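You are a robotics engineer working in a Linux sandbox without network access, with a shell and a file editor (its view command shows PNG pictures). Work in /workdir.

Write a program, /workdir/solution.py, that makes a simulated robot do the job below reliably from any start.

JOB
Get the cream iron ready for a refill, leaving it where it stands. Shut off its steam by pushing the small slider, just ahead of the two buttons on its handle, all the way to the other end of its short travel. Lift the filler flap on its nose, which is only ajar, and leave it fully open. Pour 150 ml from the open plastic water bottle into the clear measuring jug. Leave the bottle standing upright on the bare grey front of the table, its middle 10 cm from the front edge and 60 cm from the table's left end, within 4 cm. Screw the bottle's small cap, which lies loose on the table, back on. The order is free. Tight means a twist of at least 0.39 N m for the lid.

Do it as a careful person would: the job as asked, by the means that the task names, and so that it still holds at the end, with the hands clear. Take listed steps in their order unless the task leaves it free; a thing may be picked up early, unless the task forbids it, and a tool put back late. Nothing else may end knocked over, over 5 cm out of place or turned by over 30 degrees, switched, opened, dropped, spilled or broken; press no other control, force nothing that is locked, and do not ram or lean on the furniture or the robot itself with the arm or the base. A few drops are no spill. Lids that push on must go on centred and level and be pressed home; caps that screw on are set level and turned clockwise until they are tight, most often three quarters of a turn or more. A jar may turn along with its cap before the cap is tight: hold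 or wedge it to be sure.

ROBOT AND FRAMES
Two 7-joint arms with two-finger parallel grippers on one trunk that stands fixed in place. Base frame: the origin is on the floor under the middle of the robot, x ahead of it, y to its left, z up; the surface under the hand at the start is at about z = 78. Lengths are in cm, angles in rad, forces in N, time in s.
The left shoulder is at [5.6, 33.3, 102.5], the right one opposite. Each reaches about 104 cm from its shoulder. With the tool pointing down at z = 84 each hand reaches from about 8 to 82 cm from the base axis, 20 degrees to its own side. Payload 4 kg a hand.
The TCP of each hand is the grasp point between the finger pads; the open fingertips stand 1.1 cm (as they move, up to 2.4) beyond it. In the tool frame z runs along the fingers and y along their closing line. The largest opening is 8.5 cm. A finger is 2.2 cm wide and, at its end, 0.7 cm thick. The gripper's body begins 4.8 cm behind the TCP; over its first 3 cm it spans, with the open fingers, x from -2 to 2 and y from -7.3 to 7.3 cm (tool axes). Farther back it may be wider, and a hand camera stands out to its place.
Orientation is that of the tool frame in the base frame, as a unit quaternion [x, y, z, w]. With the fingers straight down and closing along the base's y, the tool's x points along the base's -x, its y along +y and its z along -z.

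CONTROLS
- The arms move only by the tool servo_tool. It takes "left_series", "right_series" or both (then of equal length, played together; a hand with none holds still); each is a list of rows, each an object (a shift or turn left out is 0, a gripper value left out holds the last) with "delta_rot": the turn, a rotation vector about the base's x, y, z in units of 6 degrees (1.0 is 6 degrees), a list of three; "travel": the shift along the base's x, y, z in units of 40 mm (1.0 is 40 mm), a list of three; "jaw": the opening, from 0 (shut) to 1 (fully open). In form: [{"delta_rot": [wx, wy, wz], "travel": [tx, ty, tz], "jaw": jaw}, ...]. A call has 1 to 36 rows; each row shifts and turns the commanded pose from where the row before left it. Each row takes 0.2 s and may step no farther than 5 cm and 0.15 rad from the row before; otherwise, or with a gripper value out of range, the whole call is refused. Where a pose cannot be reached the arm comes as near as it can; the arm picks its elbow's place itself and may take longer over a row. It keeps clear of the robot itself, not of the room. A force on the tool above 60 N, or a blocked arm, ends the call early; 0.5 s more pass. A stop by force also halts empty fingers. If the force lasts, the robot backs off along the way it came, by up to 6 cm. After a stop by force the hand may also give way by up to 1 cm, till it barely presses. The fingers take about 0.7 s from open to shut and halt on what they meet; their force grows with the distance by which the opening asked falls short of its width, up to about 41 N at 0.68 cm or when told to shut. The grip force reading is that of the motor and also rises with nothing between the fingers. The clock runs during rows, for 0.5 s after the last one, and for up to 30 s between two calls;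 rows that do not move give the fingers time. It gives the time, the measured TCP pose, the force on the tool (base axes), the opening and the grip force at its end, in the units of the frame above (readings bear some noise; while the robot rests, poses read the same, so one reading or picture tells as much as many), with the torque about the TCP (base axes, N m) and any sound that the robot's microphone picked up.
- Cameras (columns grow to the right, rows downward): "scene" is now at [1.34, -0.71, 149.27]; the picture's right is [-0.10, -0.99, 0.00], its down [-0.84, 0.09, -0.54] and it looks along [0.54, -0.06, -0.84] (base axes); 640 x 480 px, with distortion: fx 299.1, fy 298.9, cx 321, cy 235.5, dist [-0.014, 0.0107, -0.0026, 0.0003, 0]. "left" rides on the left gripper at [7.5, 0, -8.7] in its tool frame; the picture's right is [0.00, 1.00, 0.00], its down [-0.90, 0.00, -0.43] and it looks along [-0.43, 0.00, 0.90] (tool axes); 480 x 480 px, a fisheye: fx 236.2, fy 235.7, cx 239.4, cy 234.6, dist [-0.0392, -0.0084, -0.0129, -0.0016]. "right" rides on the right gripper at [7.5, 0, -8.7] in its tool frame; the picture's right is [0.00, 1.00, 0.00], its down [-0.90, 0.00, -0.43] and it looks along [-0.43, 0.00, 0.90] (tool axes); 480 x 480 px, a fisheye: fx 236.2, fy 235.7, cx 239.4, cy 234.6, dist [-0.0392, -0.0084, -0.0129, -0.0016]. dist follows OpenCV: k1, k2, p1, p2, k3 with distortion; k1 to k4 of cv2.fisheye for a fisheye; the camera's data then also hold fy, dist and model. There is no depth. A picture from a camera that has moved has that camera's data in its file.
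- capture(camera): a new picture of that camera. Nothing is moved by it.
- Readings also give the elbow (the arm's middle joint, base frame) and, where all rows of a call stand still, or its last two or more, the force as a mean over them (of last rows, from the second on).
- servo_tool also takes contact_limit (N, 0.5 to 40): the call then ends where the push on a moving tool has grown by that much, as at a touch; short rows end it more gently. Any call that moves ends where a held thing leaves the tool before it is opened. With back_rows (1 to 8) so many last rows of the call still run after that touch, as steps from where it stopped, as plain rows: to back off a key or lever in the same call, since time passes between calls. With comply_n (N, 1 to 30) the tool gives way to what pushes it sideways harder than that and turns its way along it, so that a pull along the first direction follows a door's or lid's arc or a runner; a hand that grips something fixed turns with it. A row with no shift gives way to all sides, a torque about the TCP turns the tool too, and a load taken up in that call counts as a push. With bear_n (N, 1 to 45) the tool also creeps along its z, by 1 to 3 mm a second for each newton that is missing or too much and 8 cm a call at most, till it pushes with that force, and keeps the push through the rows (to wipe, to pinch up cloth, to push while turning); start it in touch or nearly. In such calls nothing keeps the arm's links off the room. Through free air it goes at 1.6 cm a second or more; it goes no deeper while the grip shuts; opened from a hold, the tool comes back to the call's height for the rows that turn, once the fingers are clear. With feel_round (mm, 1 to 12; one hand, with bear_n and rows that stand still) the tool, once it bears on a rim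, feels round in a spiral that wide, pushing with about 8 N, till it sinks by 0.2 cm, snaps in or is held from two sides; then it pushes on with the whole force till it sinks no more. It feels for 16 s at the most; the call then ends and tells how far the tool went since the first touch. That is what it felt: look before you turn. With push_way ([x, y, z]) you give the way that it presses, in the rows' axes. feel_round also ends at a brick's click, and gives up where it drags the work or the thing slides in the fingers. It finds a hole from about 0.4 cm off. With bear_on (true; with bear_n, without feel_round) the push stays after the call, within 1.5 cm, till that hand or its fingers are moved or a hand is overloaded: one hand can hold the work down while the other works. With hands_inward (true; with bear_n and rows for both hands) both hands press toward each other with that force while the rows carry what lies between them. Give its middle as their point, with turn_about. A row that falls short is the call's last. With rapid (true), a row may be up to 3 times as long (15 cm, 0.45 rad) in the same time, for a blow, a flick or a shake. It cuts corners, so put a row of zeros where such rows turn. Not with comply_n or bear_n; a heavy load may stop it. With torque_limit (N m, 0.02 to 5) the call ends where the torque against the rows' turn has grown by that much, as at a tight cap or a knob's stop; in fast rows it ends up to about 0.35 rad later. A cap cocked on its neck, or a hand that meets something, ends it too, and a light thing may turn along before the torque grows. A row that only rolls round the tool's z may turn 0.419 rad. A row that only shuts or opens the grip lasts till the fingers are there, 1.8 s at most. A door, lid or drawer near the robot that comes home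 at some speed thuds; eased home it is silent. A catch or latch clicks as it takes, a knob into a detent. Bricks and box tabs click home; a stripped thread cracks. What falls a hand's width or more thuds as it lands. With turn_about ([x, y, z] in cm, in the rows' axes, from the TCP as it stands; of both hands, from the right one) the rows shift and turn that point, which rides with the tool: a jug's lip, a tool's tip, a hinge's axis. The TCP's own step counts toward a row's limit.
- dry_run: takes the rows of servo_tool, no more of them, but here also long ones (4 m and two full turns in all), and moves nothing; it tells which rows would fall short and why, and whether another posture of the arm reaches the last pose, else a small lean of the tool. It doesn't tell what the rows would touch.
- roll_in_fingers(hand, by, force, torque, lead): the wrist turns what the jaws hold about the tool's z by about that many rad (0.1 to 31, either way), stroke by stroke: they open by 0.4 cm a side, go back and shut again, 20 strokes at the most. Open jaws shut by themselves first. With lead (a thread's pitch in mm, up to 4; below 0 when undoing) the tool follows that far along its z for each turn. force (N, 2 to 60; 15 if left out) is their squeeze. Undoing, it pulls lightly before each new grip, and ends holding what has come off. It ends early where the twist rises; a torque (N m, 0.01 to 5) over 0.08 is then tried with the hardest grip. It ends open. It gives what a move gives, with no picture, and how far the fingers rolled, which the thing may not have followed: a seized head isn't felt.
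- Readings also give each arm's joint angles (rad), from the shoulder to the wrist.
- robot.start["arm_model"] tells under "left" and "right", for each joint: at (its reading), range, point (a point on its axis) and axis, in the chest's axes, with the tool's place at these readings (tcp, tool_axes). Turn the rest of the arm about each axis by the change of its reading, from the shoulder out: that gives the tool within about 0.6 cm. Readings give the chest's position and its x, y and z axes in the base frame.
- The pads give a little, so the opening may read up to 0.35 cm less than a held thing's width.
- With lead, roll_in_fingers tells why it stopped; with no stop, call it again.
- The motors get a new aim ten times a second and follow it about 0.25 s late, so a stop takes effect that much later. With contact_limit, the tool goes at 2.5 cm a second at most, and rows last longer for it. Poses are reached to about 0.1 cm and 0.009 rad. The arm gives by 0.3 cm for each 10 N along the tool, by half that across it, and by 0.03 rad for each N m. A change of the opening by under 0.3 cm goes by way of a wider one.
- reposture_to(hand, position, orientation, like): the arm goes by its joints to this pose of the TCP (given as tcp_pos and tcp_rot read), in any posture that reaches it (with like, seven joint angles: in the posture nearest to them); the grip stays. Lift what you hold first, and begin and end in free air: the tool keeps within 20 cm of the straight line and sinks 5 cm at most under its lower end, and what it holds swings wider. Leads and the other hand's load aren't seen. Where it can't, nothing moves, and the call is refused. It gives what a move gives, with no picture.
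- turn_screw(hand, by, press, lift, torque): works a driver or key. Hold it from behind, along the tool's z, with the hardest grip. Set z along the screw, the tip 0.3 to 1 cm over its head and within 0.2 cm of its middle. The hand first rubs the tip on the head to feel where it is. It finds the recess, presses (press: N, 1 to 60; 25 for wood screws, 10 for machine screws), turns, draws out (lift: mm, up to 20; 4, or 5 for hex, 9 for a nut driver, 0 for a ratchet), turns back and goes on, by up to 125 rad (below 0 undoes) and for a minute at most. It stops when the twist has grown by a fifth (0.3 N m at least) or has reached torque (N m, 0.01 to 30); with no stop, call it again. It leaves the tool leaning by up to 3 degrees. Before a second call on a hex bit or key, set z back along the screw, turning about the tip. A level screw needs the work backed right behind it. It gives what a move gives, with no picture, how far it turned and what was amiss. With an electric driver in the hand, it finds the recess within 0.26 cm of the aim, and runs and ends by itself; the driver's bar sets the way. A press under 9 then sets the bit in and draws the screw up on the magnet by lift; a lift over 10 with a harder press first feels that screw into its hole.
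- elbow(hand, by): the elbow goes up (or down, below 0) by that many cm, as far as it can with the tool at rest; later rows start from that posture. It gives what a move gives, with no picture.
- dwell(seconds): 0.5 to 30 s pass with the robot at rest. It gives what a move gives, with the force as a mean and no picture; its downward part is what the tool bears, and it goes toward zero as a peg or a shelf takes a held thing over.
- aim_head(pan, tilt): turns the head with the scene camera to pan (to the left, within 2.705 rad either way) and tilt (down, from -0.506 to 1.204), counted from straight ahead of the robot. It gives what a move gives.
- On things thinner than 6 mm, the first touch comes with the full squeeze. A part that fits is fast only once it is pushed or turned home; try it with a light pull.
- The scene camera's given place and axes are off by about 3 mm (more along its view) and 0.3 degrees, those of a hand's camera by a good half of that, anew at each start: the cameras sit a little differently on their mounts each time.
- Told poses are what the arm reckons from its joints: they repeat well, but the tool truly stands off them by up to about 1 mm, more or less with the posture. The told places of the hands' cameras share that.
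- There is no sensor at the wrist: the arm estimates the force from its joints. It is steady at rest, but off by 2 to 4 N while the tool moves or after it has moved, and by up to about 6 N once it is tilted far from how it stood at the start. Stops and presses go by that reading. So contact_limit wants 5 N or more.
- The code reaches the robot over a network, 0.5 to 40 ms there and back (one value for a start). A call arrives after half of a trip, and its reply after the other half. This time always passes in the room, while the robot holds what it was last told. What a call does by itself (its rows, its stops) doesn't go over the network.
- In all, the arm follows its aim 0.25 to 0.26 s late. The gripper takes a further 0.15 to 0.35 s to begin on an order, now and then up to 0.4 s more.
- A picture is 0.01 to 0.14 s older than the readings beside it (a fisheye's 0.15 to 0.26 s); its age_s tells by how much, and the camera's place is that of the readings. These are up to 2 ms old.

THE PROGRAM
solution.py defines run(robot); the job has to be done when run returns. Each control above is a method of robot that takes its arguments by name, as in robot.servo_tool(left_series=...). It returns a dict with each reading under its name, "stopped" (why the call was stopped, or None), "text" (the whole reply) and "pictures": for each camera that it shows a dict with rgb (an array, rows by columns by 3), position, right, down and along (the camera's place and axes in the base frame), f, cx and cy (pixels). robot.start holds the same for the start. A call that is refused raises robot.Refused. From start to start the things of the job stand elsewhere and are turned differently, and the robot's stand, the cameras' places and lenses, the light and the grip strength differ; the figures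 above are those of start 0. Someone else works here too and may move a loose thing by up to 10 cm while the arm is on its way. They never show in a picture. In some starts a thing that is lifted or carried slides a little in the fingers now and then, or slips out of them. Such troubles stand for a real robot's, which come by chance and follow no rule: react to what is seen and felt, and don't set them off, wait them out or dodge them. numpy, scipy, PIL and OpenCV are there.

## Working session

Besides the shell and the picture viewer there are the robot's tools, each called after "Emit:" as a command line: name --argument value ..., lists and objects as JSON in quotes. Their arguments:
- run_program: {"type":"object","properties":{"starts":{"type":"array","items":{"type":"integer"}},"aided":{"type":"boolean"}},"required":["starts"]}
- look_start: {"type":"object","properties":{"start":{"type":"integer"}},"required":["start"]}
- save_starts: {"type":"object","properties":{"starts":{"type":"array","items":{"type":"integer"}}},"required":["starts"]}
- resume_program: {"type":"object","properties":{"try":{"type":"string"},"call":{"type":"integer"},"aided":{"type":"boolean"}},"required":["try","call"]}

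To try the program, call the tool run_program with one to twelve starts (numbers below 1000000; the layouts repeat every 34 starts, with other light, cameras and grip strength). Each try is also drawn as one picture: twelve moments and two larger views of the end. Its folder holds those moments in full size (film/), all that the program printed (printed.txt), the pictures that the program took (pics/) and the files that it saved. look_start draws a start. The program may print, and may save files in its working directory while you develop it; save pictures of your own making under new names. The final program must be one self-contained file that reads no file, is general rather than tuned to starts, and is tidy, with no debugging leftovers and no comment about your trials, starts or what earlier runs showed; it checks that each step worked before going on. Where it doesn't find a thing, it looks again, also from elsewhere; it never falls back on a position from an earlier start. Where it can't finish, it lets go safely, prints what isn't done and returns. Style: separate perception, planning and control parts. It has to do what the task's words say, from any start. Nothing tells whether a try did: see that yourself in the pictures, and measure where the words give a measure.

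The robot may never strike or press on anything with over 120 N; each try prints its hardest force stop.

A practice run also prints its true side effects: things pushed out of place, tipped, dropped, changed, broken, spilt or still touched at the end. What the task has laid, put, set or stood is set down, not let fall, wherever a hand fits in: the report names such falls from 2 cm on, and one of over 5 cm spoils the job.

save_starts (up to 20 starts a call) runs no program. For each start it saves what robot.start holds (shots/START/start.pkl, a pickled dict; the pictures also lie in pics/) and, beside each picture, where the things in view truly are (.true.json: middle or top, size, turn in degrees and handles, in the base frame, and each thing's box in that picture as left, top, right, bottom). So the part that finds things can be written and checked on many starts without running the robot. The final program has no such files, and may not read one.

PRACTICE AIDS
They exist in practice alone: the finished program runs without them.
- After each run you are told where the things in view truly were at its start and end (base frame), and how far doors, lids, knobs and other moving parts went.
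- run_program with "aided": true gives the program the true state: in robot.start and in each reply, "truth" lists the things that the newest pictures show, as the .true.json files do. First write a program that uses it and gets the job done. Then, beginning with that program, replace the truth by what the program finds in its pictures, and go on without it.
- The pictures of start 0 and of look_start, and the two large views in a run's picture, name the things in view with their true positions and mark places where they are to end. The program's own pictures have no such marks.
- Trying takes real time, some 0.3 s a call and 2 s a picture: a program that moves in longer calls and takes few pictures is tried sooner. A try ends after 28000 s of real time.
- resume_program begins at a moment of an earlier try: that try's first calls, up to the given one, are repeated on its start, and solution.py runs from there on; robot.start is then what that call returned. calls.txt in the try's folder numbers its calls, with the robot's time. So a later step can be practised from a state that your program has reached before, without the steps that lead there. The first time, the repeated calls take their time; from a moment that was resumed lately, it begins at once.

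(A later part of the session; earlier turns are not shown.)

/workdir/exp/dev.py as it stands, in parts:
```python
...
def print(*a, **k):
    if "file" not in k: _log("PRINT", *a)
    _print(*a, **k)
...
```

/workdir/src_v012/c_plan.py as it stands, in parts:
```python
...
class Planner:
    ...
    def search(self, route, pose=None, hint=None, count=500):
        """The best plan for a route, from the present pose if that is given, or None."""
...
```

Emit:
run_program --starts '[14,19,20,6,22,23,25,26,27,28,31,33]' --aided true

```text
start 14: the program ran to its end; ended at 342 s after 204 calls; force stops 0; side effects: none; picture: runs/013_start14/film.png
truly, at the start (base frame, cm): iron's filler flap middle [79.1, 8.9, 88.7], turned to 20.0 degrees (shut 0.0, open 100.0); water bottle middle [42.8, 3.6, 88.6], turned 89.0 degrees; measuring jug middle [36.6, -26.6, 85.2], turned 9.0 degrees; bare front of the table top [37.0, -1.0, 78.0], turned -90.0 degrees; lid middle [34.0, 27.0, 78.6], turned -90.0 degrees; iron's steam burst button middle [71.8, 6.5, 91.7], slid to -0.0 (shut 0.0, open 0.3); iron's spray button middle [72.6, 4.7, 91.7], slid to -0.0 (shut 0.0, open 0.3); iron's heat dial middle [67.7, 3.5, 85.3], turned to 0.0 degrees (shut 0.0, open 270.0)
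truly, at the end (base frame, cm): iron's steam slider middle [75.9, 7.4, 91.2], slid to -0.0 (shut 0.0, open 0.8); iron's filler flap middle [78.7, 8.7, 92.2], turned to 100.0 degrees (shut 0.0, open 100.0); water bottle middle [31.2, 4.1, 88.6], turned 77.0 degrees; measuring jug middle [36.6, -26.6, 85.2], turned 9.0 degrees; bare front of the table top [37.0, -1.0, 78.0], turned -90.0 degrees; lid middle [31.2, 4.1, 99.0], turned -1.0 degrees
truly, parts that move: iron's filler flap turns from 0 (shut) to 100 (open) degrees: 20 at the start, 19.7 to 100 on the way, 100 at the end; iron's steam burst button slides from 0 (shut) to 3 (open) mm: -0 at the start, -0 to -0 on the way, -0 at the end; iron's spray button slides from 0 (shut) to 3 (open) mm: -0 at the start, -0 to -0 on the way, -0 at the end; iron's heat dial turns from 0 (shut) to 270 (open) degrees: 0 at the start, 0 to 0 on the way, 0 at the end; iron's steam slider slides from 0 (shut) to 8 (open) mm: 8 at the start, -0 to 8 on the way, -0 at the end
Poured about 149 ml.
The job is done.

start 19: the program ran to its end; ended at 372 s after 227 calls; force stops 0; side effects: none; picture: runs/013_start19/film.png
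truly, at the start (base frame, cm): iron's filler flap middle [84.1, 3.9, 88.7], turned to 20.0 degrees (shut 0.0, open 100.0); water bottle middle [52.4, 11.8, 88.6], turned -86.0 degrees; measuring jug middle [50.1, -11.3, 85.2], turned 96.0 degrees; bare front of the table top [42.0, -6.0, 78.0], turned -90.0 degrees; lid middle [39.0, 22.0, 78.6], turned -90.0 degrees; iron's steam burst button middle [76.8, 1.5, 91.7], slid to -0.0 (shut 0.0, open 0.3)
truly, at the end (base frame, cm): iron's steam slider middle [80.9, 2.3, 91.2], slid to -0.0 (shut 0.0, open 0.8); iron's filler flap middle [83.6, 3.7, 92.2], turned to 100.0 degrees (shut 0.0, open 100.0); water bottle middle [36.5, 0.0, 88.6], turned -105.0 degrees; measuring jug middle [50.1, -11.3, 85.2], turned 96.0 degrees; bare front of the table top [42.0, -6.0, 78.0], turned -90.0 degrees; lid middle [36.5, 0.0, 99.0], turned 6.0 degrees; iron's heat dial middle [72.9, -1.5, 85.3], turned to 0.0 degrees (shut 0.0, open 270.0)
truly, parts that move: iron's filler flap turns from 0 (shut) to 100 (open) degrees: 20 at the start, 19.8 to 100 on the way, 100 at the end; iron's steam burst button slides from 0 (shut) to 3 (open) mm: -0 at the start, -0 to -0 on the way, -0 at the end; iron's steam slider slides from 0 (shut) to 8 (open) mm: 8 at the start, -0 to 8 on the way, -0 at the end; iron's spray button slides from 0 (shut) to 3 (open) mm: -0 at the start, -0 to -0 on the way, -0 at the end; iron's heat dial turns from 0 (shut) to 270 (open) degrees: 0 at the start, 0 to 0 on the way, 0 at the end
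Poured about 155 ml.
The job is done.

start 20: the program ran to its end; ended at 379 s after 211 calls; force stops 0; side effects: none; picture: runs/013_start20/film.png
truly, at the start (base frame, cm): iron's filler flap middle [79.1, 8.9, 88.7], turned to 20.0 degrees (shut 0.0, open 100.0); water bottle middle [48.0, 4.6, 88.6], turned -165.0 degrees; measuring jug middle [42.4, -17.3, 85.2], turned 119.0 degrees; bare front of the table top [37.0, -1.0, 78.0], turned -90.0 degrees; lid middle [34.0, 27.0, 78.6], turned -90.0 degrees; iron's steam burst button middle [71.8, 6.5, 91.7], slid to -0.0 (shut 0.0, open 0.3); iron's spray button middle [72.6, 4.7, 91.7], slid to -0.0 (shut 0.0, open 0.3); iron's heat dial middle [67.7, 3.5, 85.3], turned to 0.0 degrees (shut 0.0, open 270.0); steam iron middle [70.0, 4.5, 85.1], turned 26.0 degrees
truly, at the end (base frame, cm): iron's steam slider middle [75.9, 7.5, 91.2], slid to -0.0 (shut 0.0, open 0.8); iron's filler flap middle [78.6, 8.8, 92.2], turned to 100.0 degrees (shut 0.0, open 100.0); water bottle middle [31.9, 4.2, 88.6], turned 139.0 degrees; measuring jug middle [42.4, -17.3, 85.2], turned 119.0 degrees; bare front of the table top [37.0, -1.0, 78.0], turned -90.0 degrees; lid middle [31.9, 4.2, 99.0], turned 2.0 degrees
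truly, parts that move: iron's filler flap turns from 0 (shut) to 100 (open) degrees: 20 at the start, 19.7 to 100 on the way, 100 at the end; iron's steam burst button slides from 0 (shut) to 3 (open) mm: -0 at the start, -0 to -0 on the way, -0 at the end; iron's spray button slides from 0 (shut) to 3 (open) mm: -0 at the start, -0 to -0 on the way, -0 at the end; iron's heat dial turns from 0 (shut) to 270 (open) degrees: 0 at the start, 0 to 0 on the way, 0 at the end; iron's steam slider slides from 0 (shut) to 8 (open) mm: 8 at the start, -0 to 8 on the way, -0 at the end
Poured about 152 ml.
The job is done.

start 6: the program ran to its end; ended at 338 s after 202 calls; force stops 0; side effects: none; picture: runs/013_start6/film.png
truly, at the start (base frame, cm): iron's filler flap middle [84.1, 3.9, 88.7], turned to 20.0 degrees (shut 0.0, open 100.0); water bottle middle [41.3, 11.6, 88.6], turned -62.0 degrees; measuring jug middle [40.7, -19.3, 85.2], turned -28.0 degrees; bare front of the table top [42.0, -6.0, 78.0], turned -90.0 degrees; lid middle [39.0, 22.0, 78.6], turned -90.0 degrees; iron's steam burst button middle [76.8, 1.5, 91.7], slid to -0.0 (shut 0.0, open 0.3)
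truly, at the end (base frame, cm): iron's steam slider middle [80.9, 2.3, 91.2], slid to -0.0 (shut 0.0, open 0.8); iron's filler flap middle [83.7, 3.6, 92.2], turned to 100.0 degrees (shut 0.0, open 100.0); water bottle middle [36.3, -0.3, 88.6], turned -74.0 degrees; measuring jug middle [40.7, -19.3, 85.2], turned -28.0 degrees; bare front of the table top [42.0, -6.0, 78.0], turned -90.0 degrees; lid middle [36.3, -0.3, 99.0], turned 0.0 degrees
truly, parts that move: iron's filler flap turns from 0 (shut) to 100 (open) degrees: 20 at the start, 19.7 to 100 on the way, 100 at the end; iron's steam burst button slides from 0 (shut) to 3 (open) mm: -0 at the start, -0 to -0 on the way, -0 at the end; iron's steam slider slides from 0 (shut) to 8 (open) mm: 8 at the start, -0 to 8 on the way, -0 at the end; iron's spray button slides from 0 (shut) to 3 (open) mm: -0 at the start, -0 to -0 on the way, -0 at the end; iron's heat dial turns from 0 (shut) to 270 (open) degrees: 0 at the start, 0 to 0 on the way, 0 at the end
Poured about 150 ml.
The job is done.

start 22: the program ran to its end; ended at 362 s after 209 calls; force stops 0; side effects: none; picture: runs/013_start22/film.png
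truly, at the start (base frame, cm): iron's filler flap middle [84.1, 8.9, 88.7], turned to 20.0 degrees (shut 0.0, open 100.0); water bottle middle [51.7, 35.5, 88.6], turned 50.0 degrees; measuring jug middle [47.6, -33.9, 85.2], turned -177.0 degrees; bare front of the table top [42.0, -1.0, 78.0], turned -90.0 degrees
truly, at the end (base frame, cm): iron's steam slider middle [80.9, 7.3, 91.2], slid to -0.0 (shut 0.0, open 0.8); iron's filler flap middle [83.7, 8.6, 92.2], turned to 100.0 degrees (shut 0.0, open 100.0); water bottle middle [36.8, 5.7, 88.6], turned -4.0 degrees; measuring jug middle [47.6, -33.9, 85.2], turned -177.0 degrees; bare front of the table top [42.0, -1.0, 78.0], turned -90.0 degrees; lid middle [36.8, 5.7, 99.0], turned 0.0 degrees; iron's heat dial middle [72.9, 3.5, 85.3], turned to 0.0 degrees (shut 0.0, open 270.0); iron's spray button middle [77.8, 4.7, 91.7], slid to -0.0 (shut 0.0, open 0.3); iron's steam burst button middle [76.9, 6.6, 91.7], slid to -0.0 (shut 0.0, open 0.3); steam iron middle [75.2, 4.6, 85.1], turned 25.0 degrees; iron's cord middle [82.7, -36.4, 81.2]
truly, parts that move: iron's filler flap turns from 0 (shut) to 100 (open) degrees: 20 at the start, 19.7 to 100 on the way, 100 at the end; iron's steam slider slides from 0 (shut) to 8 (open) mm: 8 at the start, -0 to 8 on the way, -0 at the end; iron's steam burst button slides from 0 (shut) to 3 (open) mm: -0 at the start, -0 to -0 on the way, -0 at the end; iron's heat dial turns from 0 (shut) to 270 (open) degrees: 0 at the start, 0 to 0 on the way, 0 at the end; iron's spray button slides from 0 (shut) to 3 (open) mm: -0 at the start, -0 to -0 on the way, -0 at the end
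Poured about 147 ml.
The job is done.

start 23: the program ran to its end; ended at 352 s after 207 calls; force stops 0; side effects: none; picture: runs/013_start23/film.png
truly, at the start (base frame, cm): iron's filler flap middle [84.1, -1.1, 88.7], turned to 20.0 degrees (shut 0.0, open 100.0); water bottle middle [47.1, 1.5, 88.6], turned -146.0 degrees; measuring jug middle [34.6, -27.2, 85.2], turned 99.0 degrees; bare front of the table top [42.0, -11.0, 78.0], turned -90.0 degrees; lid middle [39.0, 17.0, 78.6], turned -90.0 degrees
truly, at the end (base frame, cm): iron's steam slider middle [80.8, -2.6, 91.2], slid to -0.0 (shut 0.0, open 0.8); iron's filler flap middle [83.5, -1.3, 92.2], turned to 100.0 degrees (shut 0.0, open 100.0); water bottle middle [36.7, -4.9, 88.6], turned -141.0 degrees; measuring jug middle [34.6, -27.2, 85.2], turned 99.0 degrees; bare front of the table top [42.0, -11.0, 78.0], turned -90.0 degrees; lid middle [36.7, -4.9, 99.0], turned 3.0 degrees
truly, parts that move: iron's filler flap turns from 0 (shut) to 100 (open) degrees: 20 at the start, 19.7 to 100 on the way, 100 at the end; iron's steam slider slides from 0 (shut) to 8 (open) mm: 8 at the start, -0 to 8 on the way, -0 at the end; iron's steam burst button slides from 0 (shut) to 3 (open) mm: -0 at the start, -0 to -0 on the way, -0 at the end; iron's spray button slides from 0 (shut) to 3 (open) mm: -0 at the start, -0 to -0 on the way, -0 at the end; iron's heat dial turns from 0 (shut) to 270 (open) degrees: 0 at the start, 0 to 0 on the way, 0 at the end
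Poured about 153 ml.
The job is done.

start 25: the program ran to its end; ended at 348 s after 208 calls; force stops 0; side effects: none; picture: runs/013_start25/film.png
truly, at the start (base frame, cm): iron's steam slider middle [75.1, -3.0, 91.5], slid to 0.8 (shut 0.0, open 0.8); iron's filler flap middle [79.1, -1.1, 88.7], turned to 20.0 degrees (shut 0.0, open 100.0); water bottle middle [44.8, 13.9, 88.6], turned 30.0 degrees; measuring jug middle [34.6, -30.1, 85.2], turned -139.0 degrees; bare front of the table top [37.0, -11.0, 78.0], turned -90.0 degrees; iron's steam burst button middle [71.8, -3.5, 91.7], slid to -0.0 (shut 0.0, open 0.3); iron's spray button middle [72.6, -5.3, 91.7], slid to -0.0 (shut 0.0, open 0.3); iron's heat dial middle [67.7, -6.5, 85.3], turned to 0.0 degrees (shut 0.0, open 270.0); steam iron middle [70.0, -5.5, 85.1], turned 26.0 degrees; lid middle [34.0, 17.0, 78.6], turned -90.0 degrees
truly, at the end (base frame, cm): iron's steam slider middle [75.8, -2.7, 91.2], slid to -0.0 (shut 0.0, open 0.8); iron's filler flap middle [78.6, -1.3, 92.2], turned to 100.0 degrees (shut 0.0, open 100.0); water bottle middle [32.1, -5.9, 88.6], turned 6.0 degrees; measuring jug middle [34.6, -30.1, 85.2], turned -139.0 degrees; bare front of the table top [37.0, -11.0, 78.0], turned -90.0 degrees; lid middle [32.1, -5.9, 99.0], turned 8.0 degrees
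truly, parts that move: iron's steam slider slides from 0 (shut) to 8 (open) mm: 8 at the start, -0 to 8 on the way, -0 at the end; iron's filler flap turns from 0 (shut) to 100 (open) degrees: 20 at the start, 19.7 to 100 on the way, 100 at the end; iron's steam burst button slides from 0 (shut) to 3 (open) mm: -0 at the start, -0 to -0 on the way, -0 at the end; iron's spray button slides from 0 (shut) to 3 (open) mm: -0 at the start, -0 to -0 on the way, -0 at the end; iron's heat dial turns from 0 (shut) to 270 (open) degrees: 0 at the start, 0 to 0 on the way, 0 at the end
Poured about 152 ml.
The job is done.

start 26: the program ran to its end; ended at 349 s after 205 calls; force stops 0; side effects: none; picture: runs/013_start26/film.png
truly, at the start (base frame, cm): iron's steam slider middle [80.1, -3.0, 91.5], slid to 0.8 (shut 0.0, open 0.8); iron's filler flap middle [84.1, -1.1, 88.7], turned to 20.0 degrees (shut 0.0, open 100.0); water bottle middle [47.4, 7.8, 88.6], turned 86.0 degrees; measuring jug middle [41.7, -48.5, 85.2], turned -41.0 degrees; bare front of the table top [42.0, -11.0, 78.0], turned -90.0 degrees; lid middle [39.0, 17.0, 78.6], turned -90.0 degrees
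truly, at the end (base frame, cm): iron's steam slider middle [80.7, -2.7, 91.2], slid to -0.0 (shut 0.0, open 0.8); iron's filler flap middle [83.5, -1.4, 92.2], turned to 100.0 degrees (shut 0.0, open 100.0); water bottle middle [36.4, -4.1, 88.6], turned 84.0 degrees; measuring jug middle [41.7, -48.5, 85.2], turned -41.0 degrees; bare front of the table top [42.0, -11.0, 78.0], turned -90.0 degrees
truly, parts that move: iron's steam slider slides from 0 (shut) to 8 (open) mm: 8 at the start, -0 to 8 on the way, -0 at the end; iron's filler flap turns from 0 (shut) to 100 (open) degrees: 20 at the start, 19.9 to 100 on the way, 100 at the end; iron's steam burst button slides from 0 (shut) to 3 (open) mm: -0 at the start, -0 to -0 on the way, -0 at the end; iron's spray button slides from 0 (shut) to 3 (open) mm: -0 at the start, -0 to -0 on the way, -0 at the end; iron's heat dial turns from 0 (shut) to 270 (open) degrees: 0 at the start, 0 to 0 on the way, 0 at the end
Poured about 151 ml.
The job is done.

start 27: the program ran to its end; ended at 373 s after 208 calls; force stops 0; side effects: none; picture: runs/013_start27/film.png
truly, at the start (base frame, cm): iron's filler flap middle [79.1, -1.1, 88.7], turned to 20.0 degrees (shut 0.0, open 100.0); water bottle middle [47.5, 25.2, 88.6], turned 127.0 degrees; measuring jug middle [36.2, -30.4, 85.2], turned 175.0 degrees; bare front of the table top [37.0, -11.0, 78.0], turned -90.0 degrees; iron's steam burst button middle [71.8, -3.5, 91.7], slid to -0.0 (shut 0.0, open 0.3); iron's spray button middle [72.6, -5.3, 91.7], slid to -0.0 (shut 0.0, open 0.3); iron's heat dial middle [67.7, -6.5, 85.3], turned to 0.0 degrees (shut 0.0, open 270.0); steam iron middle [70.0, -5.4, 85.1], turned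 26.0 degrees; lid middle [34.0, 17.0, 78.6], turned -90.0 degrees
truly, at the end (base frame, cm): iron's steam slider middle [76.0, -2.6, 91.2], slid to -0.0 (shut 0.0, open 0.8); iron's filler flap middle [78.7, -1.3, 92.2], turned to 100.0 degrees (shut 0.0, open 100.0); water bottle middle [31.3, -5.1, 88.6], turned -3.0 degrees; measuring jug middle [36.2, -30.4, 85.2], turned 175.0 degrees; bare front of the table top [37.0, -11.0, 78.0], turned -90.0 degrees; lid middle [31.3, -5.1, 99.0], turned 2.0 degrees
truly, parts that move: iron's filler flap turns from 0 (shut) to 100 (open) degrees: 20 at the start, 19.7 to 100 on the way, 100 at the end; iron's steam burst button slides from 0 (shut) to 3 (open) mm: -0 at the start, -0 to -0 on the way, -0 at the end; iron's spray button slides from 0 (shut) to 3 (open) mm: -0 at the start, -0 to -0 on the way, -0 at the end; iron's heat dial turns from 0 (shut) to 270 (open) degrees: 0 at the start, 0 to 0 on the way, 0 at the end; iron's steam slider slides from 0 (shut) to 8 (open) mm: 8 at the start, -0 to 8 on the way, -0 at the end
Poured about 156 ml.
The job is done.

start 28: the program ran to its end; ended at 365 s after 209 calls; force stops 0; side effects: none; picture: runs/013_start28/film.png
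truly, at the start (base frame, cm): iron's steam slider middle [75.1, 2.0, 91.5], slid to 0.8 (shut 0.0, open 0.8); iron's filler flap middle [79.1, 3.9, 88.7], turned to 20.0 degrees (shut 0.0, open 100.0); water bottle middle [42.2, 30.2, 88.6], turned -122.0 degrees; measuring jug middle [34.1, -20.4, 85.2], turned -39.0 degrees; bare front of the table top [37.0, -6.0, 78.0], turned -90.0 degrees; lid middle [34.0, 22.0, 78.6], turned -90.0 degrees
truly, at the end (base frame, cm): iron's steam slider middle [75.8, 2.4, 91.2], slid to 0.01 (shut 0.0, open 0.8); iron's filler flap middle [78.6, 3.7, 92.2], turned to 100.0 degrees (shut 0.0, open 100.0); water bottle middle [32.0, 0.1, 88.6], turned -169.0 degrees; measuring jug middle [34.1, -20.4, 85.2], turned -39.0 degrees; bare front of the table top [37.0, -6.0, 78.0], turned -90.0 degrees; lid middle [32.0, 0.1, 99.0], turned 4.0 degrees
truly, parts that move: iron's steam slider slides from 0 (shut) to 8 (open) mm: 8 at the start, -0 to 8 on the way, 0.1 at the end; iron's filler flap turns from 0 (shut) to 100 (open) degrees: 20 at the start, 19.8 to 100 on the way, 100 at the end; iron's heat dial turns from 0 (shut) to 270 (open) degrees: 0 at the start, 0 to 0 on the way, 0 at the end; iron's steam burst button slides from 0 (shut) to 3 (open) mm: -0 at the start, -0 to -0 on the way, -0 at the end; iron's spray button slides from 0 (shut) to 3 (open) mm: -0 at the start, -0 to -0 on the way, -0 at the end
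Poured about 150 ml.
The job is done.

start 31: the program ran to its end; ended at 367 s after 206 calls; force stops 0; side effects: none; picture: runs/013_start31/film.png
truly, at the start (base frame, cm): iron's filler flap middle [84.1, 3.9, 88.7], turned to 20.0 degrees (shut 0.0, open 100.0); water bottle middle [45.1, 13.2, 88.6], turned -14.0 degrees; measuring jug middle [45.2, -30.1, 85.2], turned 173.0 degrees; bare front of the table top [42.0, -6.0, 78.0], turned -90.0 degrees; lid middle [39.0, 22.0, 78.6], turned -90.0 degrees
truly, at the end (base frame, cm): iron's steam slider middle [80.9, 2.4, 91.2], slid to -0.0 (shut 0.0, open 0.8); iron's filler flap middle [83.6, 3.7, 92.2], turned to 100.0 degrees (shut 0.0, open 100.0); water bottle middle [36.5, -0.8, 88.6], turned -43.0 degrees; measuring jug middle [45.2, -30.1, 85.2], turned 173.0 degrees; bare front of the table top [42.0, -6.0, 78.0], turned -90.0 degrees; lid middle [36.5, -0.8, 99.0], turned 5.0 degrees
truly, parts that move: iron's filler flap turns from 0 (shut) to 100 (open) degrees: 20 at the start, 19.7 to 100 on the way, 100 at the end; iron's steam slider slides from 0 (shut) to 8 (open) mm: 8 at the start, -0 to 8 on the way, -0 at the end; iron's heat dial turns from 0 (shut) to 270 (open) degrees: 0 at the start, 0 to 0 on the way, 0 at the end; iron's steam burst button slides from 0 (shut) to 3 (open) mm: -0 at the start, -0 to -0 on the way, -0 at the end; iron's spray button slides from 0 (shut) to 3 (open) mm: -0 at the start, -0 to -0 on the way, -0 at the end
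Poured about 158 ml.
The job is done.

start 33: the program ran to its end; ended at 384 s after 210 calls; force stops 0; side effects: none; picture: runs/013_start33/film.png
truly, at the start (base frame, cm): iron's filler flap middle [79.1, 3.9, 88.7], turned to 20.0 degrees (shut 0.0, open 100.0); water bottle middle [38.6, 29.7, 88.6], turned -63.0 degrees; measuring jug middle [35.6, -17.4, 85.2], turned 122.0 degrees; bare front of the table top [37.0, -6.0, 78.0], turned -90.0 degrees; lid middle [34.0, 22.0, 78.6], turned -90.0 degrees; iron's heat dial middle [67.7, -1.5, 85.3], turned to 0.0 degrees (shut 0.0, open 270.0); iron's steam burst button middle [71.8, 1.5, 91.7], slid to -0.0 (shut 0.0, open 0.3); iron's spray button middle [72.6, -0.3, 91.7], slid to -0.0 (shut 0.0, open 0.3); steam iron middle [70.0, -0.4, 85.1], turned 26.0 degrees
truly, at the end (base frame, cm): iron's steam slider middle [75.9, 2.3, 91.2], slid to -0.0 (shut 0.0, open 0.8); iron's filler flap middle [78.7, 3.7, 92.2], turned to 100.0 degrees (shut 0.0, open 100.0); water bottle middle [31.6, 0.1, 88.6], turned -120.0 degrees; measuring jug middle [35.6, -17.4, 85.2], turned 122.0 degrees; bare front of the table top [37.0, -6.0, 78.0], turned -90.0 degrees; lid middle [31.6, 0.1, 99.0], turned 1.0 degrees
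truly, parts that move: iron's filler flap turns from 0 (shut) to 100 (open) degrees: 20 at the start, 19.7 to 100 on the way, 100 at the end; iron's heat dial turns from 0 (shut) to 270 (open) degrees: 0 at the start, 0 to 0 on the way, 0 at the end; iron's steam burst button slides from 0 (shut) to 3 (open) mm: -0 at the start, -0 to -0 on the way, -0 at the end; iron's spray button slides from 0 (shut) to 3 (open) mm: -0 at the start, -0 to -0 on the way, -0 at the end; iron's steam slider slides from 0 (shut) to 8 (open) mm: 8 at the start, -0 to 8 on the way, -0 at the end
Poured about 144 ml.
The job is done.
```

```bash
cd /workdir; cp -r src src_v013
python3 - <<'E'
import glob,re,collections,numpy as np
S=collections.defaultdict(list)
for f in glob.glob('runs/01[23]_*/log.txt'):
    last=''
    for l in open(f):
        m=re.search(r'\] p\d+_\w+ ([\w<]+)',l)
        if m: last=m.group(1).replace('_held2<','').replace('_tip2','').split('<'); last='<'.join(last[:2] if last[0] not in('held_bottle',) else last[:1])
        m=re.search(r'\]\s+(\w+) .*score ([-\d.]+)/([\d.]+)',l)
        if m: S[m.group(1),last,m.group(3)].append((float(m.group(2)),f[5:-8]))
for k,v in sorted(S.items()):
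    v.sort(); print(k,len(v),'med',v[len(v)//2][0],v[:3])
E
for s in runs/013_*; do echo "$s $(grep -h "VOLUME\|TIP" $s/log.txt | cut -c15-80 | sed 's/VOLUME//; s/keeps//' | tr '\n' ';')"; done; grep -h "feel\|first touch\|roll_i" runs/013_*/log.txt | sed 's/ q \[[^]]*\]//' | cut -c1-200
```

```text
('find_bottle', 'grasp_bottle<cap_bottle', '0.5') 27 med 0.81 [(0.7, '012_start17'), (0.73, '012_start15'), (0.73, '012_start9')]
('find_bottle', 'grasp_bottle<take_bottle', '0.5') 30 med 0.84 [(0.73, '012_start17'), (0.76, '012_start20'), (0.76, '012_start8')]
('find_bottle', 'leave_bottle<cap_bottle', '0.5') 23 med 0.86 [(0.78, '013_start31'), (0.82, '012_start9'), (0.85, '012_start19')]
('find_bottle', 'leave_bottle<stand_bottle', '0.5') 27 med 0.87 [(0.78, '013_start31'), (0.8, '013_start28'), (0.81, '012_start16')]
('find_bottle', 'look<grasp_bottle', '0.5') 48 med 0.84 [(0.72, '013_start26'), (0.74, '013_start26'), (0.75, '013_start20')]
('find_bottle', 'vantages<survey', '0.5') 56 med 0.72 [(0.61, '012_start17'), (0.62, '012_start14'), (0.62, '012_start17')]
('find_cap', 'pick_cap<cap_bottle', '0.42') 81 med 0.69 [(0.47, '012_start19'), (0.47, '013_start19'), (0.48, '012_start19')]
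('find_cap', 'vantages<survey', '0.42') 33 med 0.73 [(0.65, '012_start10'), (0.66, '012_start17'), (0.67, '013_start26')]
('find_handle', 'vantages<survey', '1.0') 61 med 1.56 [(0.81, '012_start19'), (0.83, '013_start19'), (0.87, '013_start19')]
('find_iron', 'vantages<survey', '0.35') 56 med 0.76 [(0.7, '012_start19'), (0.7, '013_start19'), (0.71, '012_start19')]
('find_jug', 'jug_moved<approach_jug', '0.25') 69 med 0.72 [(0.5, '012_start13'), (0.6, '012_start13'), (0.6, '013_start19')]
('find_jug', 'jug_moved<tip_bottle', '0.25') 45 med 0.68 [(0.43, '012_start13'), (0.47, '012_start13'), (0.54, '012_start15')]
('find_jug', 'vantages<survey', '0.42') 56 med 0.69 [(0.56, '013_start19'), (0.57, '012_start19'), (0.57, '012_start19')]
('find_level', 'held_bottle', '0.55') 141 med 1.37 [(0.84, '012_start17'), (1.01, '012_start17'), (1.07, '012_start17')]
('find_mount', 'survey', '0.09') 48 med 0.16 [(0.14, '012_start10'), (0.14, '012_start21'), (0.14, '013_start26')]
('find_neck', 'find_rim<seat_cap', '0.3') 23 med 0.5 [(0.41, '012_start10'), (0.42, '013_start26'), (0.45, '013_start28')]
('find_nose', 'look_at_nose<inspect_iron', '0.6') 48 med 0.93 [(0.8, '012_start19'), (0.8, '013_start19'), (0.81, '012_start19')]
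('find_nose', 'look_at_nose<shut_steam', '0.6') 26 med 0.91 [(0.79, '012_start19'), (0.8, '012_start19'), (0.81, '013_start19')]
('find_raised_cap', 'find_seated_cap<tighten_cap', '0.22') 23 med 0.56 [(0.39, '013_start26'), (0.44, '013_start33'), (0.45, '012_start8')]
('find_raised_cap', 'held_cap<pick_cap', '0.22') 27 med 0.6 [(0.39, '012_start19'), (0.4, '013_start19'), (0.47, '013_start26')]
('find_raised_cap', 'held_cap<seat_cap', '0.22') 23 med 0.43 [(0.3, '013_start25'), (0.33, '012_start13'), (0.34, '012_start19')]
('find_ring', 'close_on_bottle<grasp_bottle', '0.3') 24 med 0.66 [(0.58, '013_start26'), (0.6, '013_start23'), (0.6, '013_start23')]
('find_ring', 'grasp_bottle<cap_bottle', '0.4') 11 med 0.72 [(0.63, '012_start6'), (0.66, '012_start10'), (0.68, '012_start16')]
('find_ring', 'grasp_bottle<take_bottle', '0.4') 15 med 0.7 [(0.62, '012_start10'), (0.62, '012_start6'), (0.66, '012_start13')]
('find_ring', 'held_bottle', '0.3') 180 med 0.65 [(0.52, '013_start26'), (0.54, '013_start26'), (0.55, '013_start27')]
('find_ring', 'held_bottle', '0.4') 187 med 0.71 [(0.54, '012_start6'), (0.54, '012_start6'), (0.54, '012_start6')]
('flap_slope', 'open_flap', '0.5') 48 med 0.74 [(0.63, '013_start6'), (0.64, '012_start6'), (0.64, '013_start33')]
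('slider_travel', 'look_at_nose<inspect_iron', '0.35') 24 med 0.62 [(0.44, '012_start19'), (0.45, '013_start19'), (0.53, '012_start8')]
('slider_travel', 'look_at_nose<shut_steam', '0.35') 26 med 0.62 [(0.43, '012_start19'), (0.45, '012_start19'), (0.46, '013_start19')]
runs/013_start14   417.7; TIP 84.6  255.8 way 1.49;  293.3; TIP 85.24  241.2 way 1.49;  268.4;
runs/013_start19   417.7; TIP 84.64  254.9 way 1.52;  288.1; TIP 85.05  245.6 way 1.52;  262.8;
runs/013_start20   417.7; TIP 84.67  254.3 way 1.53;  297.9; TIP 85.5  235.1 way 1.53;  265.3;
runs/013_start22   416.1; TIP 84.65  254.8 way -1.48;  290.5; TIP 85.23  241.4 way -1.48;  269.0;
runs/013_start23   417.7; TIP 84.69  253.8 way -1.54;  294.5; TIP 85.38  238.0 way -1.54;  264.4;
runs/013_start25   418.0; TIP 84.61  255.6 way 1.51;  298.5; TIP 85.46  236.1 way 1.51;  266.2;
runs/013_start26   417.7; TIP 84.66  254.6 way -1.53;  293.6; TIP 85.31  239.7 way -1.53;  267.2;
runs/013_start27   417.7; TIP 84.71  253.4 way -1.59;  302.5; TIP 85.74  229.6 way -1.59;  261.3;
runs/013_start28   417.7; TIP 84.61  255.6 way -1.64;  291.2; TIP 85.15  243.2 way -1.64;  267.8;
runs/013_start31   418.0; TIP 84.62  255.6 way -1.51;  294.5; TIP 85.29  240.0 way -1.51;  260.1;
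runs/013_start33   418.3; TIP 84.55  257.1 way -1.47;  299.8; TIP 85.44  236.6 way -1.47;  274.2;
runs/013_start6   418.3; TIP 84.53  257.6 way 1.46;  288.1; TIP 84.91  248.8 way 1.46;  268.1;
[ 223.7  1251] roll_i l 0 [ 31.29   4.07 100.84] w 4.72 F [-0.2 -0.3 -2.6] the twist at the wrist rose to the torque asked for fingers rolled: 2.478 strokes: 4
[ 235.8  1228] roll_i r 0 [ 36.56  -0.03 100.81] w 4.76 F [-0.9 -1.9  1.5] the twist at the wrist rose to the torque asked for fingers rolled: 1.728 strokes: 3
[ 263.8  1249] roll_i r 0 [ 31.84   4.2  100.84] w 4.64 F [ 0.7 -2.   1. ] the twist at the wrist rose to the torque asked for fingers rolled: 2.129 strokes: 3
[ 242.6  1188] roll_i l 0 [ 36.79   5.79 100.11] w 4.59 F [ 0.2 -2.  -0.4] the twist at the wrist rose to the torque asked for fingers rolled: 2.496 strokes: 3
[ 235.1  1275] roll_i r 0 [ 36.63  -4.95 100.9 ] w 4.64 F [-0.2  1.   0.8] the twist at the wrist rose to the torque asked for fingers rolled: 2.426 strokes: 4
[ 231.3  1149] roll_i r 0 [ 31.76  -5.99 100.66] w 4.64 F [-0.4  0.3  0.1] the twist at the wrist rose to the torque asked for fingers rolled: 2.356 strokes: 3
[ 234.7  1212] roll_i l 0 [ 36.39  -4.19 100.81] w 4.72 F [ 0.   1.1 -0.8] the twist at the wrist rose to the torque asked for fingers rolled: 2.182 strokes: 3
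[ 255.7  1238] roll_i r 0 [ 31.32  -5.07 100.79] w 4.71 F [ 2.3 -0.6  2. ] the twist at the wrist rose to the torque asked for fingers rolled: 2.007 strokes: 3
[ 215.7  1145] servo_ r 10 [ 32.22  -0.02 101.21] w 3.12 F [0.1 2.1 0.9] stopped in row 10 (right hand): it sank and bears again, or is held from two sides; the commanded pose is now the measured one 
[ 247.3  1228] roll_i r 0 [ 32.06   0.02 100.97] w 4.64 F [0.5 1.2 1.1] the twist at the wrist rose to the torque asked for fingers rolled: 2.531 strokes: 3
[ 250.2  1243] roll_i r 0 [ 36.46  -0.68 100.77] w 4.77 F [0.1 0.7 2.3] the twist at the wrist rose to the torque asked for fingers rolled: 2.059 strokes: 3
[ 236.0  1144] servo_ r 10 [ 31.61   0.17 101.12] w 3.11 F [-0.2 -1.4  0. ] stopped in row 10 (right hand): it sank and bears again, or is held from two sides; the commanded pose is now the measured o
[ 266.6  1230] roll_i r 0 [ 31.51   0.18 100.86] w 4.65 F [-1.1 -0.4  1. ] the twist at the wrist rose to the torque asked for fingers rolled: 2.531 strokes: 3
[ 222.8  1235] roll_i r 0 [ 36.18  -0.17 100.8 ] w 4.72 F [ 2.4 -0.9 -1.2] the twist at the wrist rose to the torque asked for fingers rolled: 2.321 strokes: 4
```

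View /workdir/runs/013_start20/film.png

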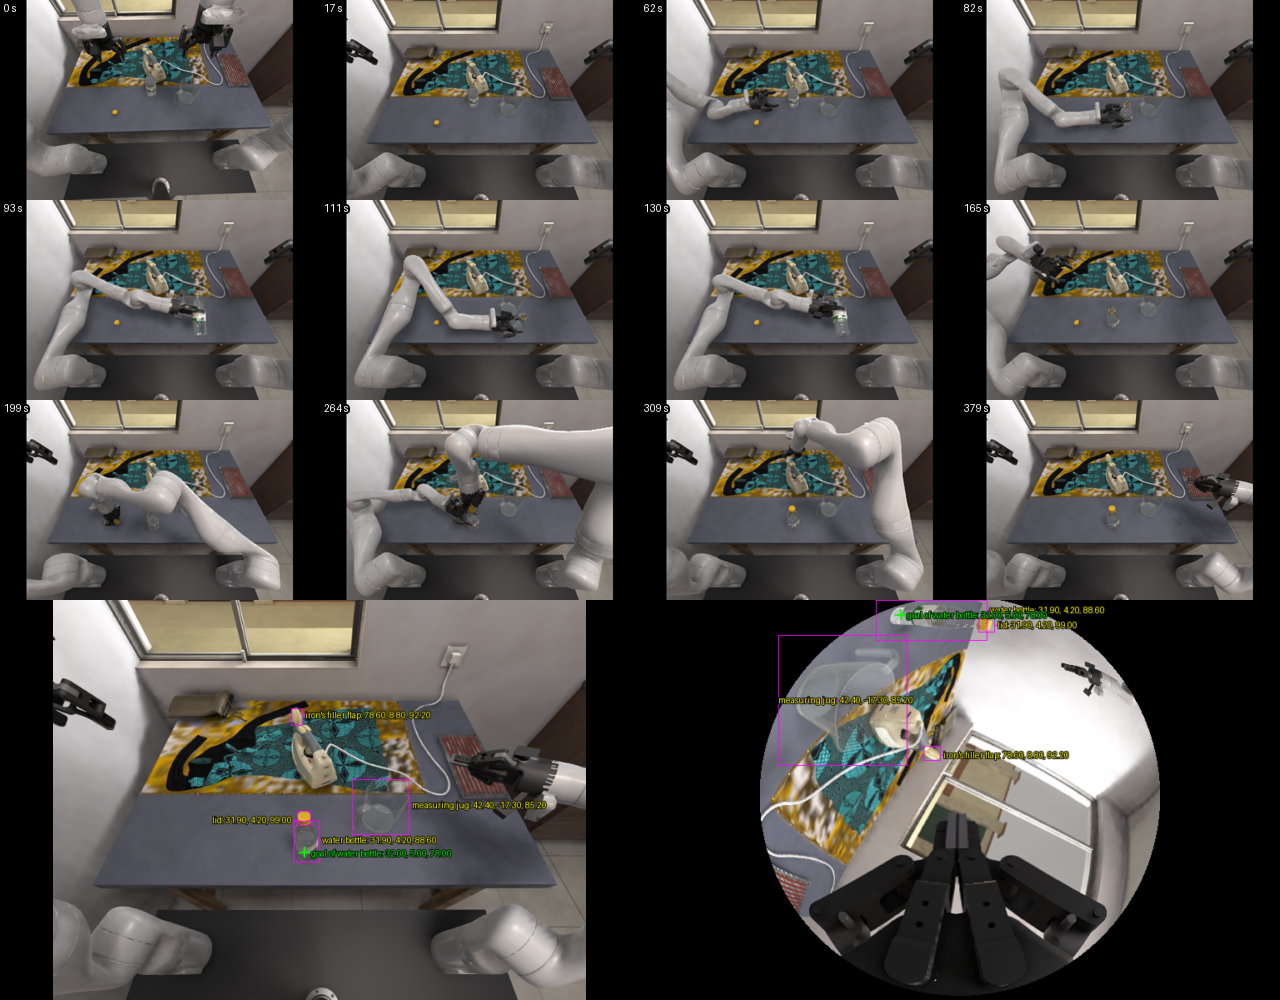

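```bash
cd /workdir; ls; wc -l src/*.py; cat mk.sh; cat src/a_head.py
```

```text
exp
mk.sh
pics
runs
shots
solution.py
src
src_v010
src_v012
src_v013
start0
tmp
  102 src/a_head.py
  507 src/b_perception.py
  278 src/c_plan.py
  274 src/d_routes.py
  101 src/e_control.py
  628 src/f_job.py
 1890 total
#!/bin/bash
# mk.sh [extra files...] : builds solution.py
cd /workdir; cat src/*.py "$@" > solution.py; python3 -m pyflakes solution.py 2>/dev/null; python3 -c "compile(open('solution.py').read(),'solution.py','exec')"; wc -l solution.py
"""Gets the iron ready for a refill: pours the water, stands and caps the bottle,
shuts the steam slider and opens the filler flap.

Lengths are in cm and angles in rad, in the robot's base frame unless noted.
The parts are: geometry helpers, perception, planning, control, and the job itself.
"""
import copy
from dataclasses import dataclass, replace

import cv2
import numpy as np
from scipy.spatial.transform import Rotation

deg = np.radians
UP = np.array([0.0, 0.0, 1.0])
ROUND = np.linspace(0, 2 * np.pi, 32, endpoint=False)
HANDS = ("left", "right")
OTHER = {"left": "right", "right": "left"}

# What the job asks for.
POUR_VOLUME = 150.0
GOAL_FROM_FRONT, GOAL_FROM_LEFT = 10.0, 60.0
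TIGHT = 0.39

# The things' measures. Heights count from a thing's foot.
TABLE_TOP, TABLE_LENGTH, TABLE_DEPTH = 78.0, 130.0, 89.0
BOTTLE_RADIUS, BOTTLE_HEIGHT, LABEL = 3.2, 21.3, (6.1, 11.08)
BOTTLE_INSIDE = np.array([(0.3, 3.13), (13.0, 3.13), (14.0, 2.95), (16.0, 2.28), (18.5, 1.2), (19.0, 1.08), (21.3, 1.08)])
RING_RADIUS, RING_HEIGHT, RING_WIDTH = 1.57, 19.95, 0.39    # the yellow ring on the bottle's neck
GRIP_HEIGHT, HOLD_HEIGHT = 10.5, 11.5    # where the bottle is gripped to carry it, and to steady it
MOST_SLIDE = 1.2                         # a bottle that slides farther in the fingers is gripped anew
SQUEEZE = 0.935                          # the share of its width that the gripped bottle keeps
CAP_RADIUS, CAP_TOP_RADIUS, CAP_HEIGHT = 1.6, 1.5, 1.3
THREAD_PITCH = 2.7                       # in mm
JUG_BASE, JUG_RIM = (4.9, 0.5), (6.0, 14.5)  # radius and height


class StepFailed(Exception):
    """A step could not be done, or its check came out wrong."""


# ======================================================================================
# Geometry helpers (all of them take stacks of values as well as single ones)
# ======================================================================================

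def vec(*parts):
    return np.stack(np.broadcast_arrays(*parts), axis=-1).astype(float)


def norm(v):
    return np.linalg.norm(v, axis=-1)


def unit(v):
    return v / np.maximum(norm(v), 1e-9)[..., None]


def scaled(amount, v):
    return np.asarray(amount, float)[..., None] * v


def flat(v):
    return v * np.array([1.0, 1.0, 0.0])


def bearing(angle):
    return vec(np.cos(angle), np.sin(angle), 0.0)


def heading_of(v):
    return np.arctan2(v[..., 1], v[..., 0])


def wrap(angle):
    return (angle + np.pi) % (2 * np.pi) - np.pi


def rotation(rotvec):
    return Rotation.from_rotvec(np.array(rotvec, float)).as_matrix()


def turn_between(start, end):
    return Rotation.from_matrix(end @ np.swapaxes(start, -1, -2)).as_rotvec()


def apply(rot, v):
    return (rot @ np.asarray(v, float)[..., None])[..., 0]


def tool_frame(heading, pitch, roll=0.0):
    """Fingers toward `heading`, `pitch` below level; at roll 0 the camera is on top."""
    along = scaled(np.cos(pitch), bearing(heading)) - scaled(np.sin(pitch), UP)
    top = scaled(np.sin(pitch), bearing(heading)) + scaled(np.cos(pitch), UP)
    return np.stack([top, np.cross(along, top), along], axis=-1) @ rotation(scaled(roll, UP))


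def circle(centre, radius, angles):
    return np.asarray(centre)[..., None, :] + radius * bearing(angles)


def inner_radius(height):
    return np.interp(height, *BOTTLE_INSIDE.T)
```

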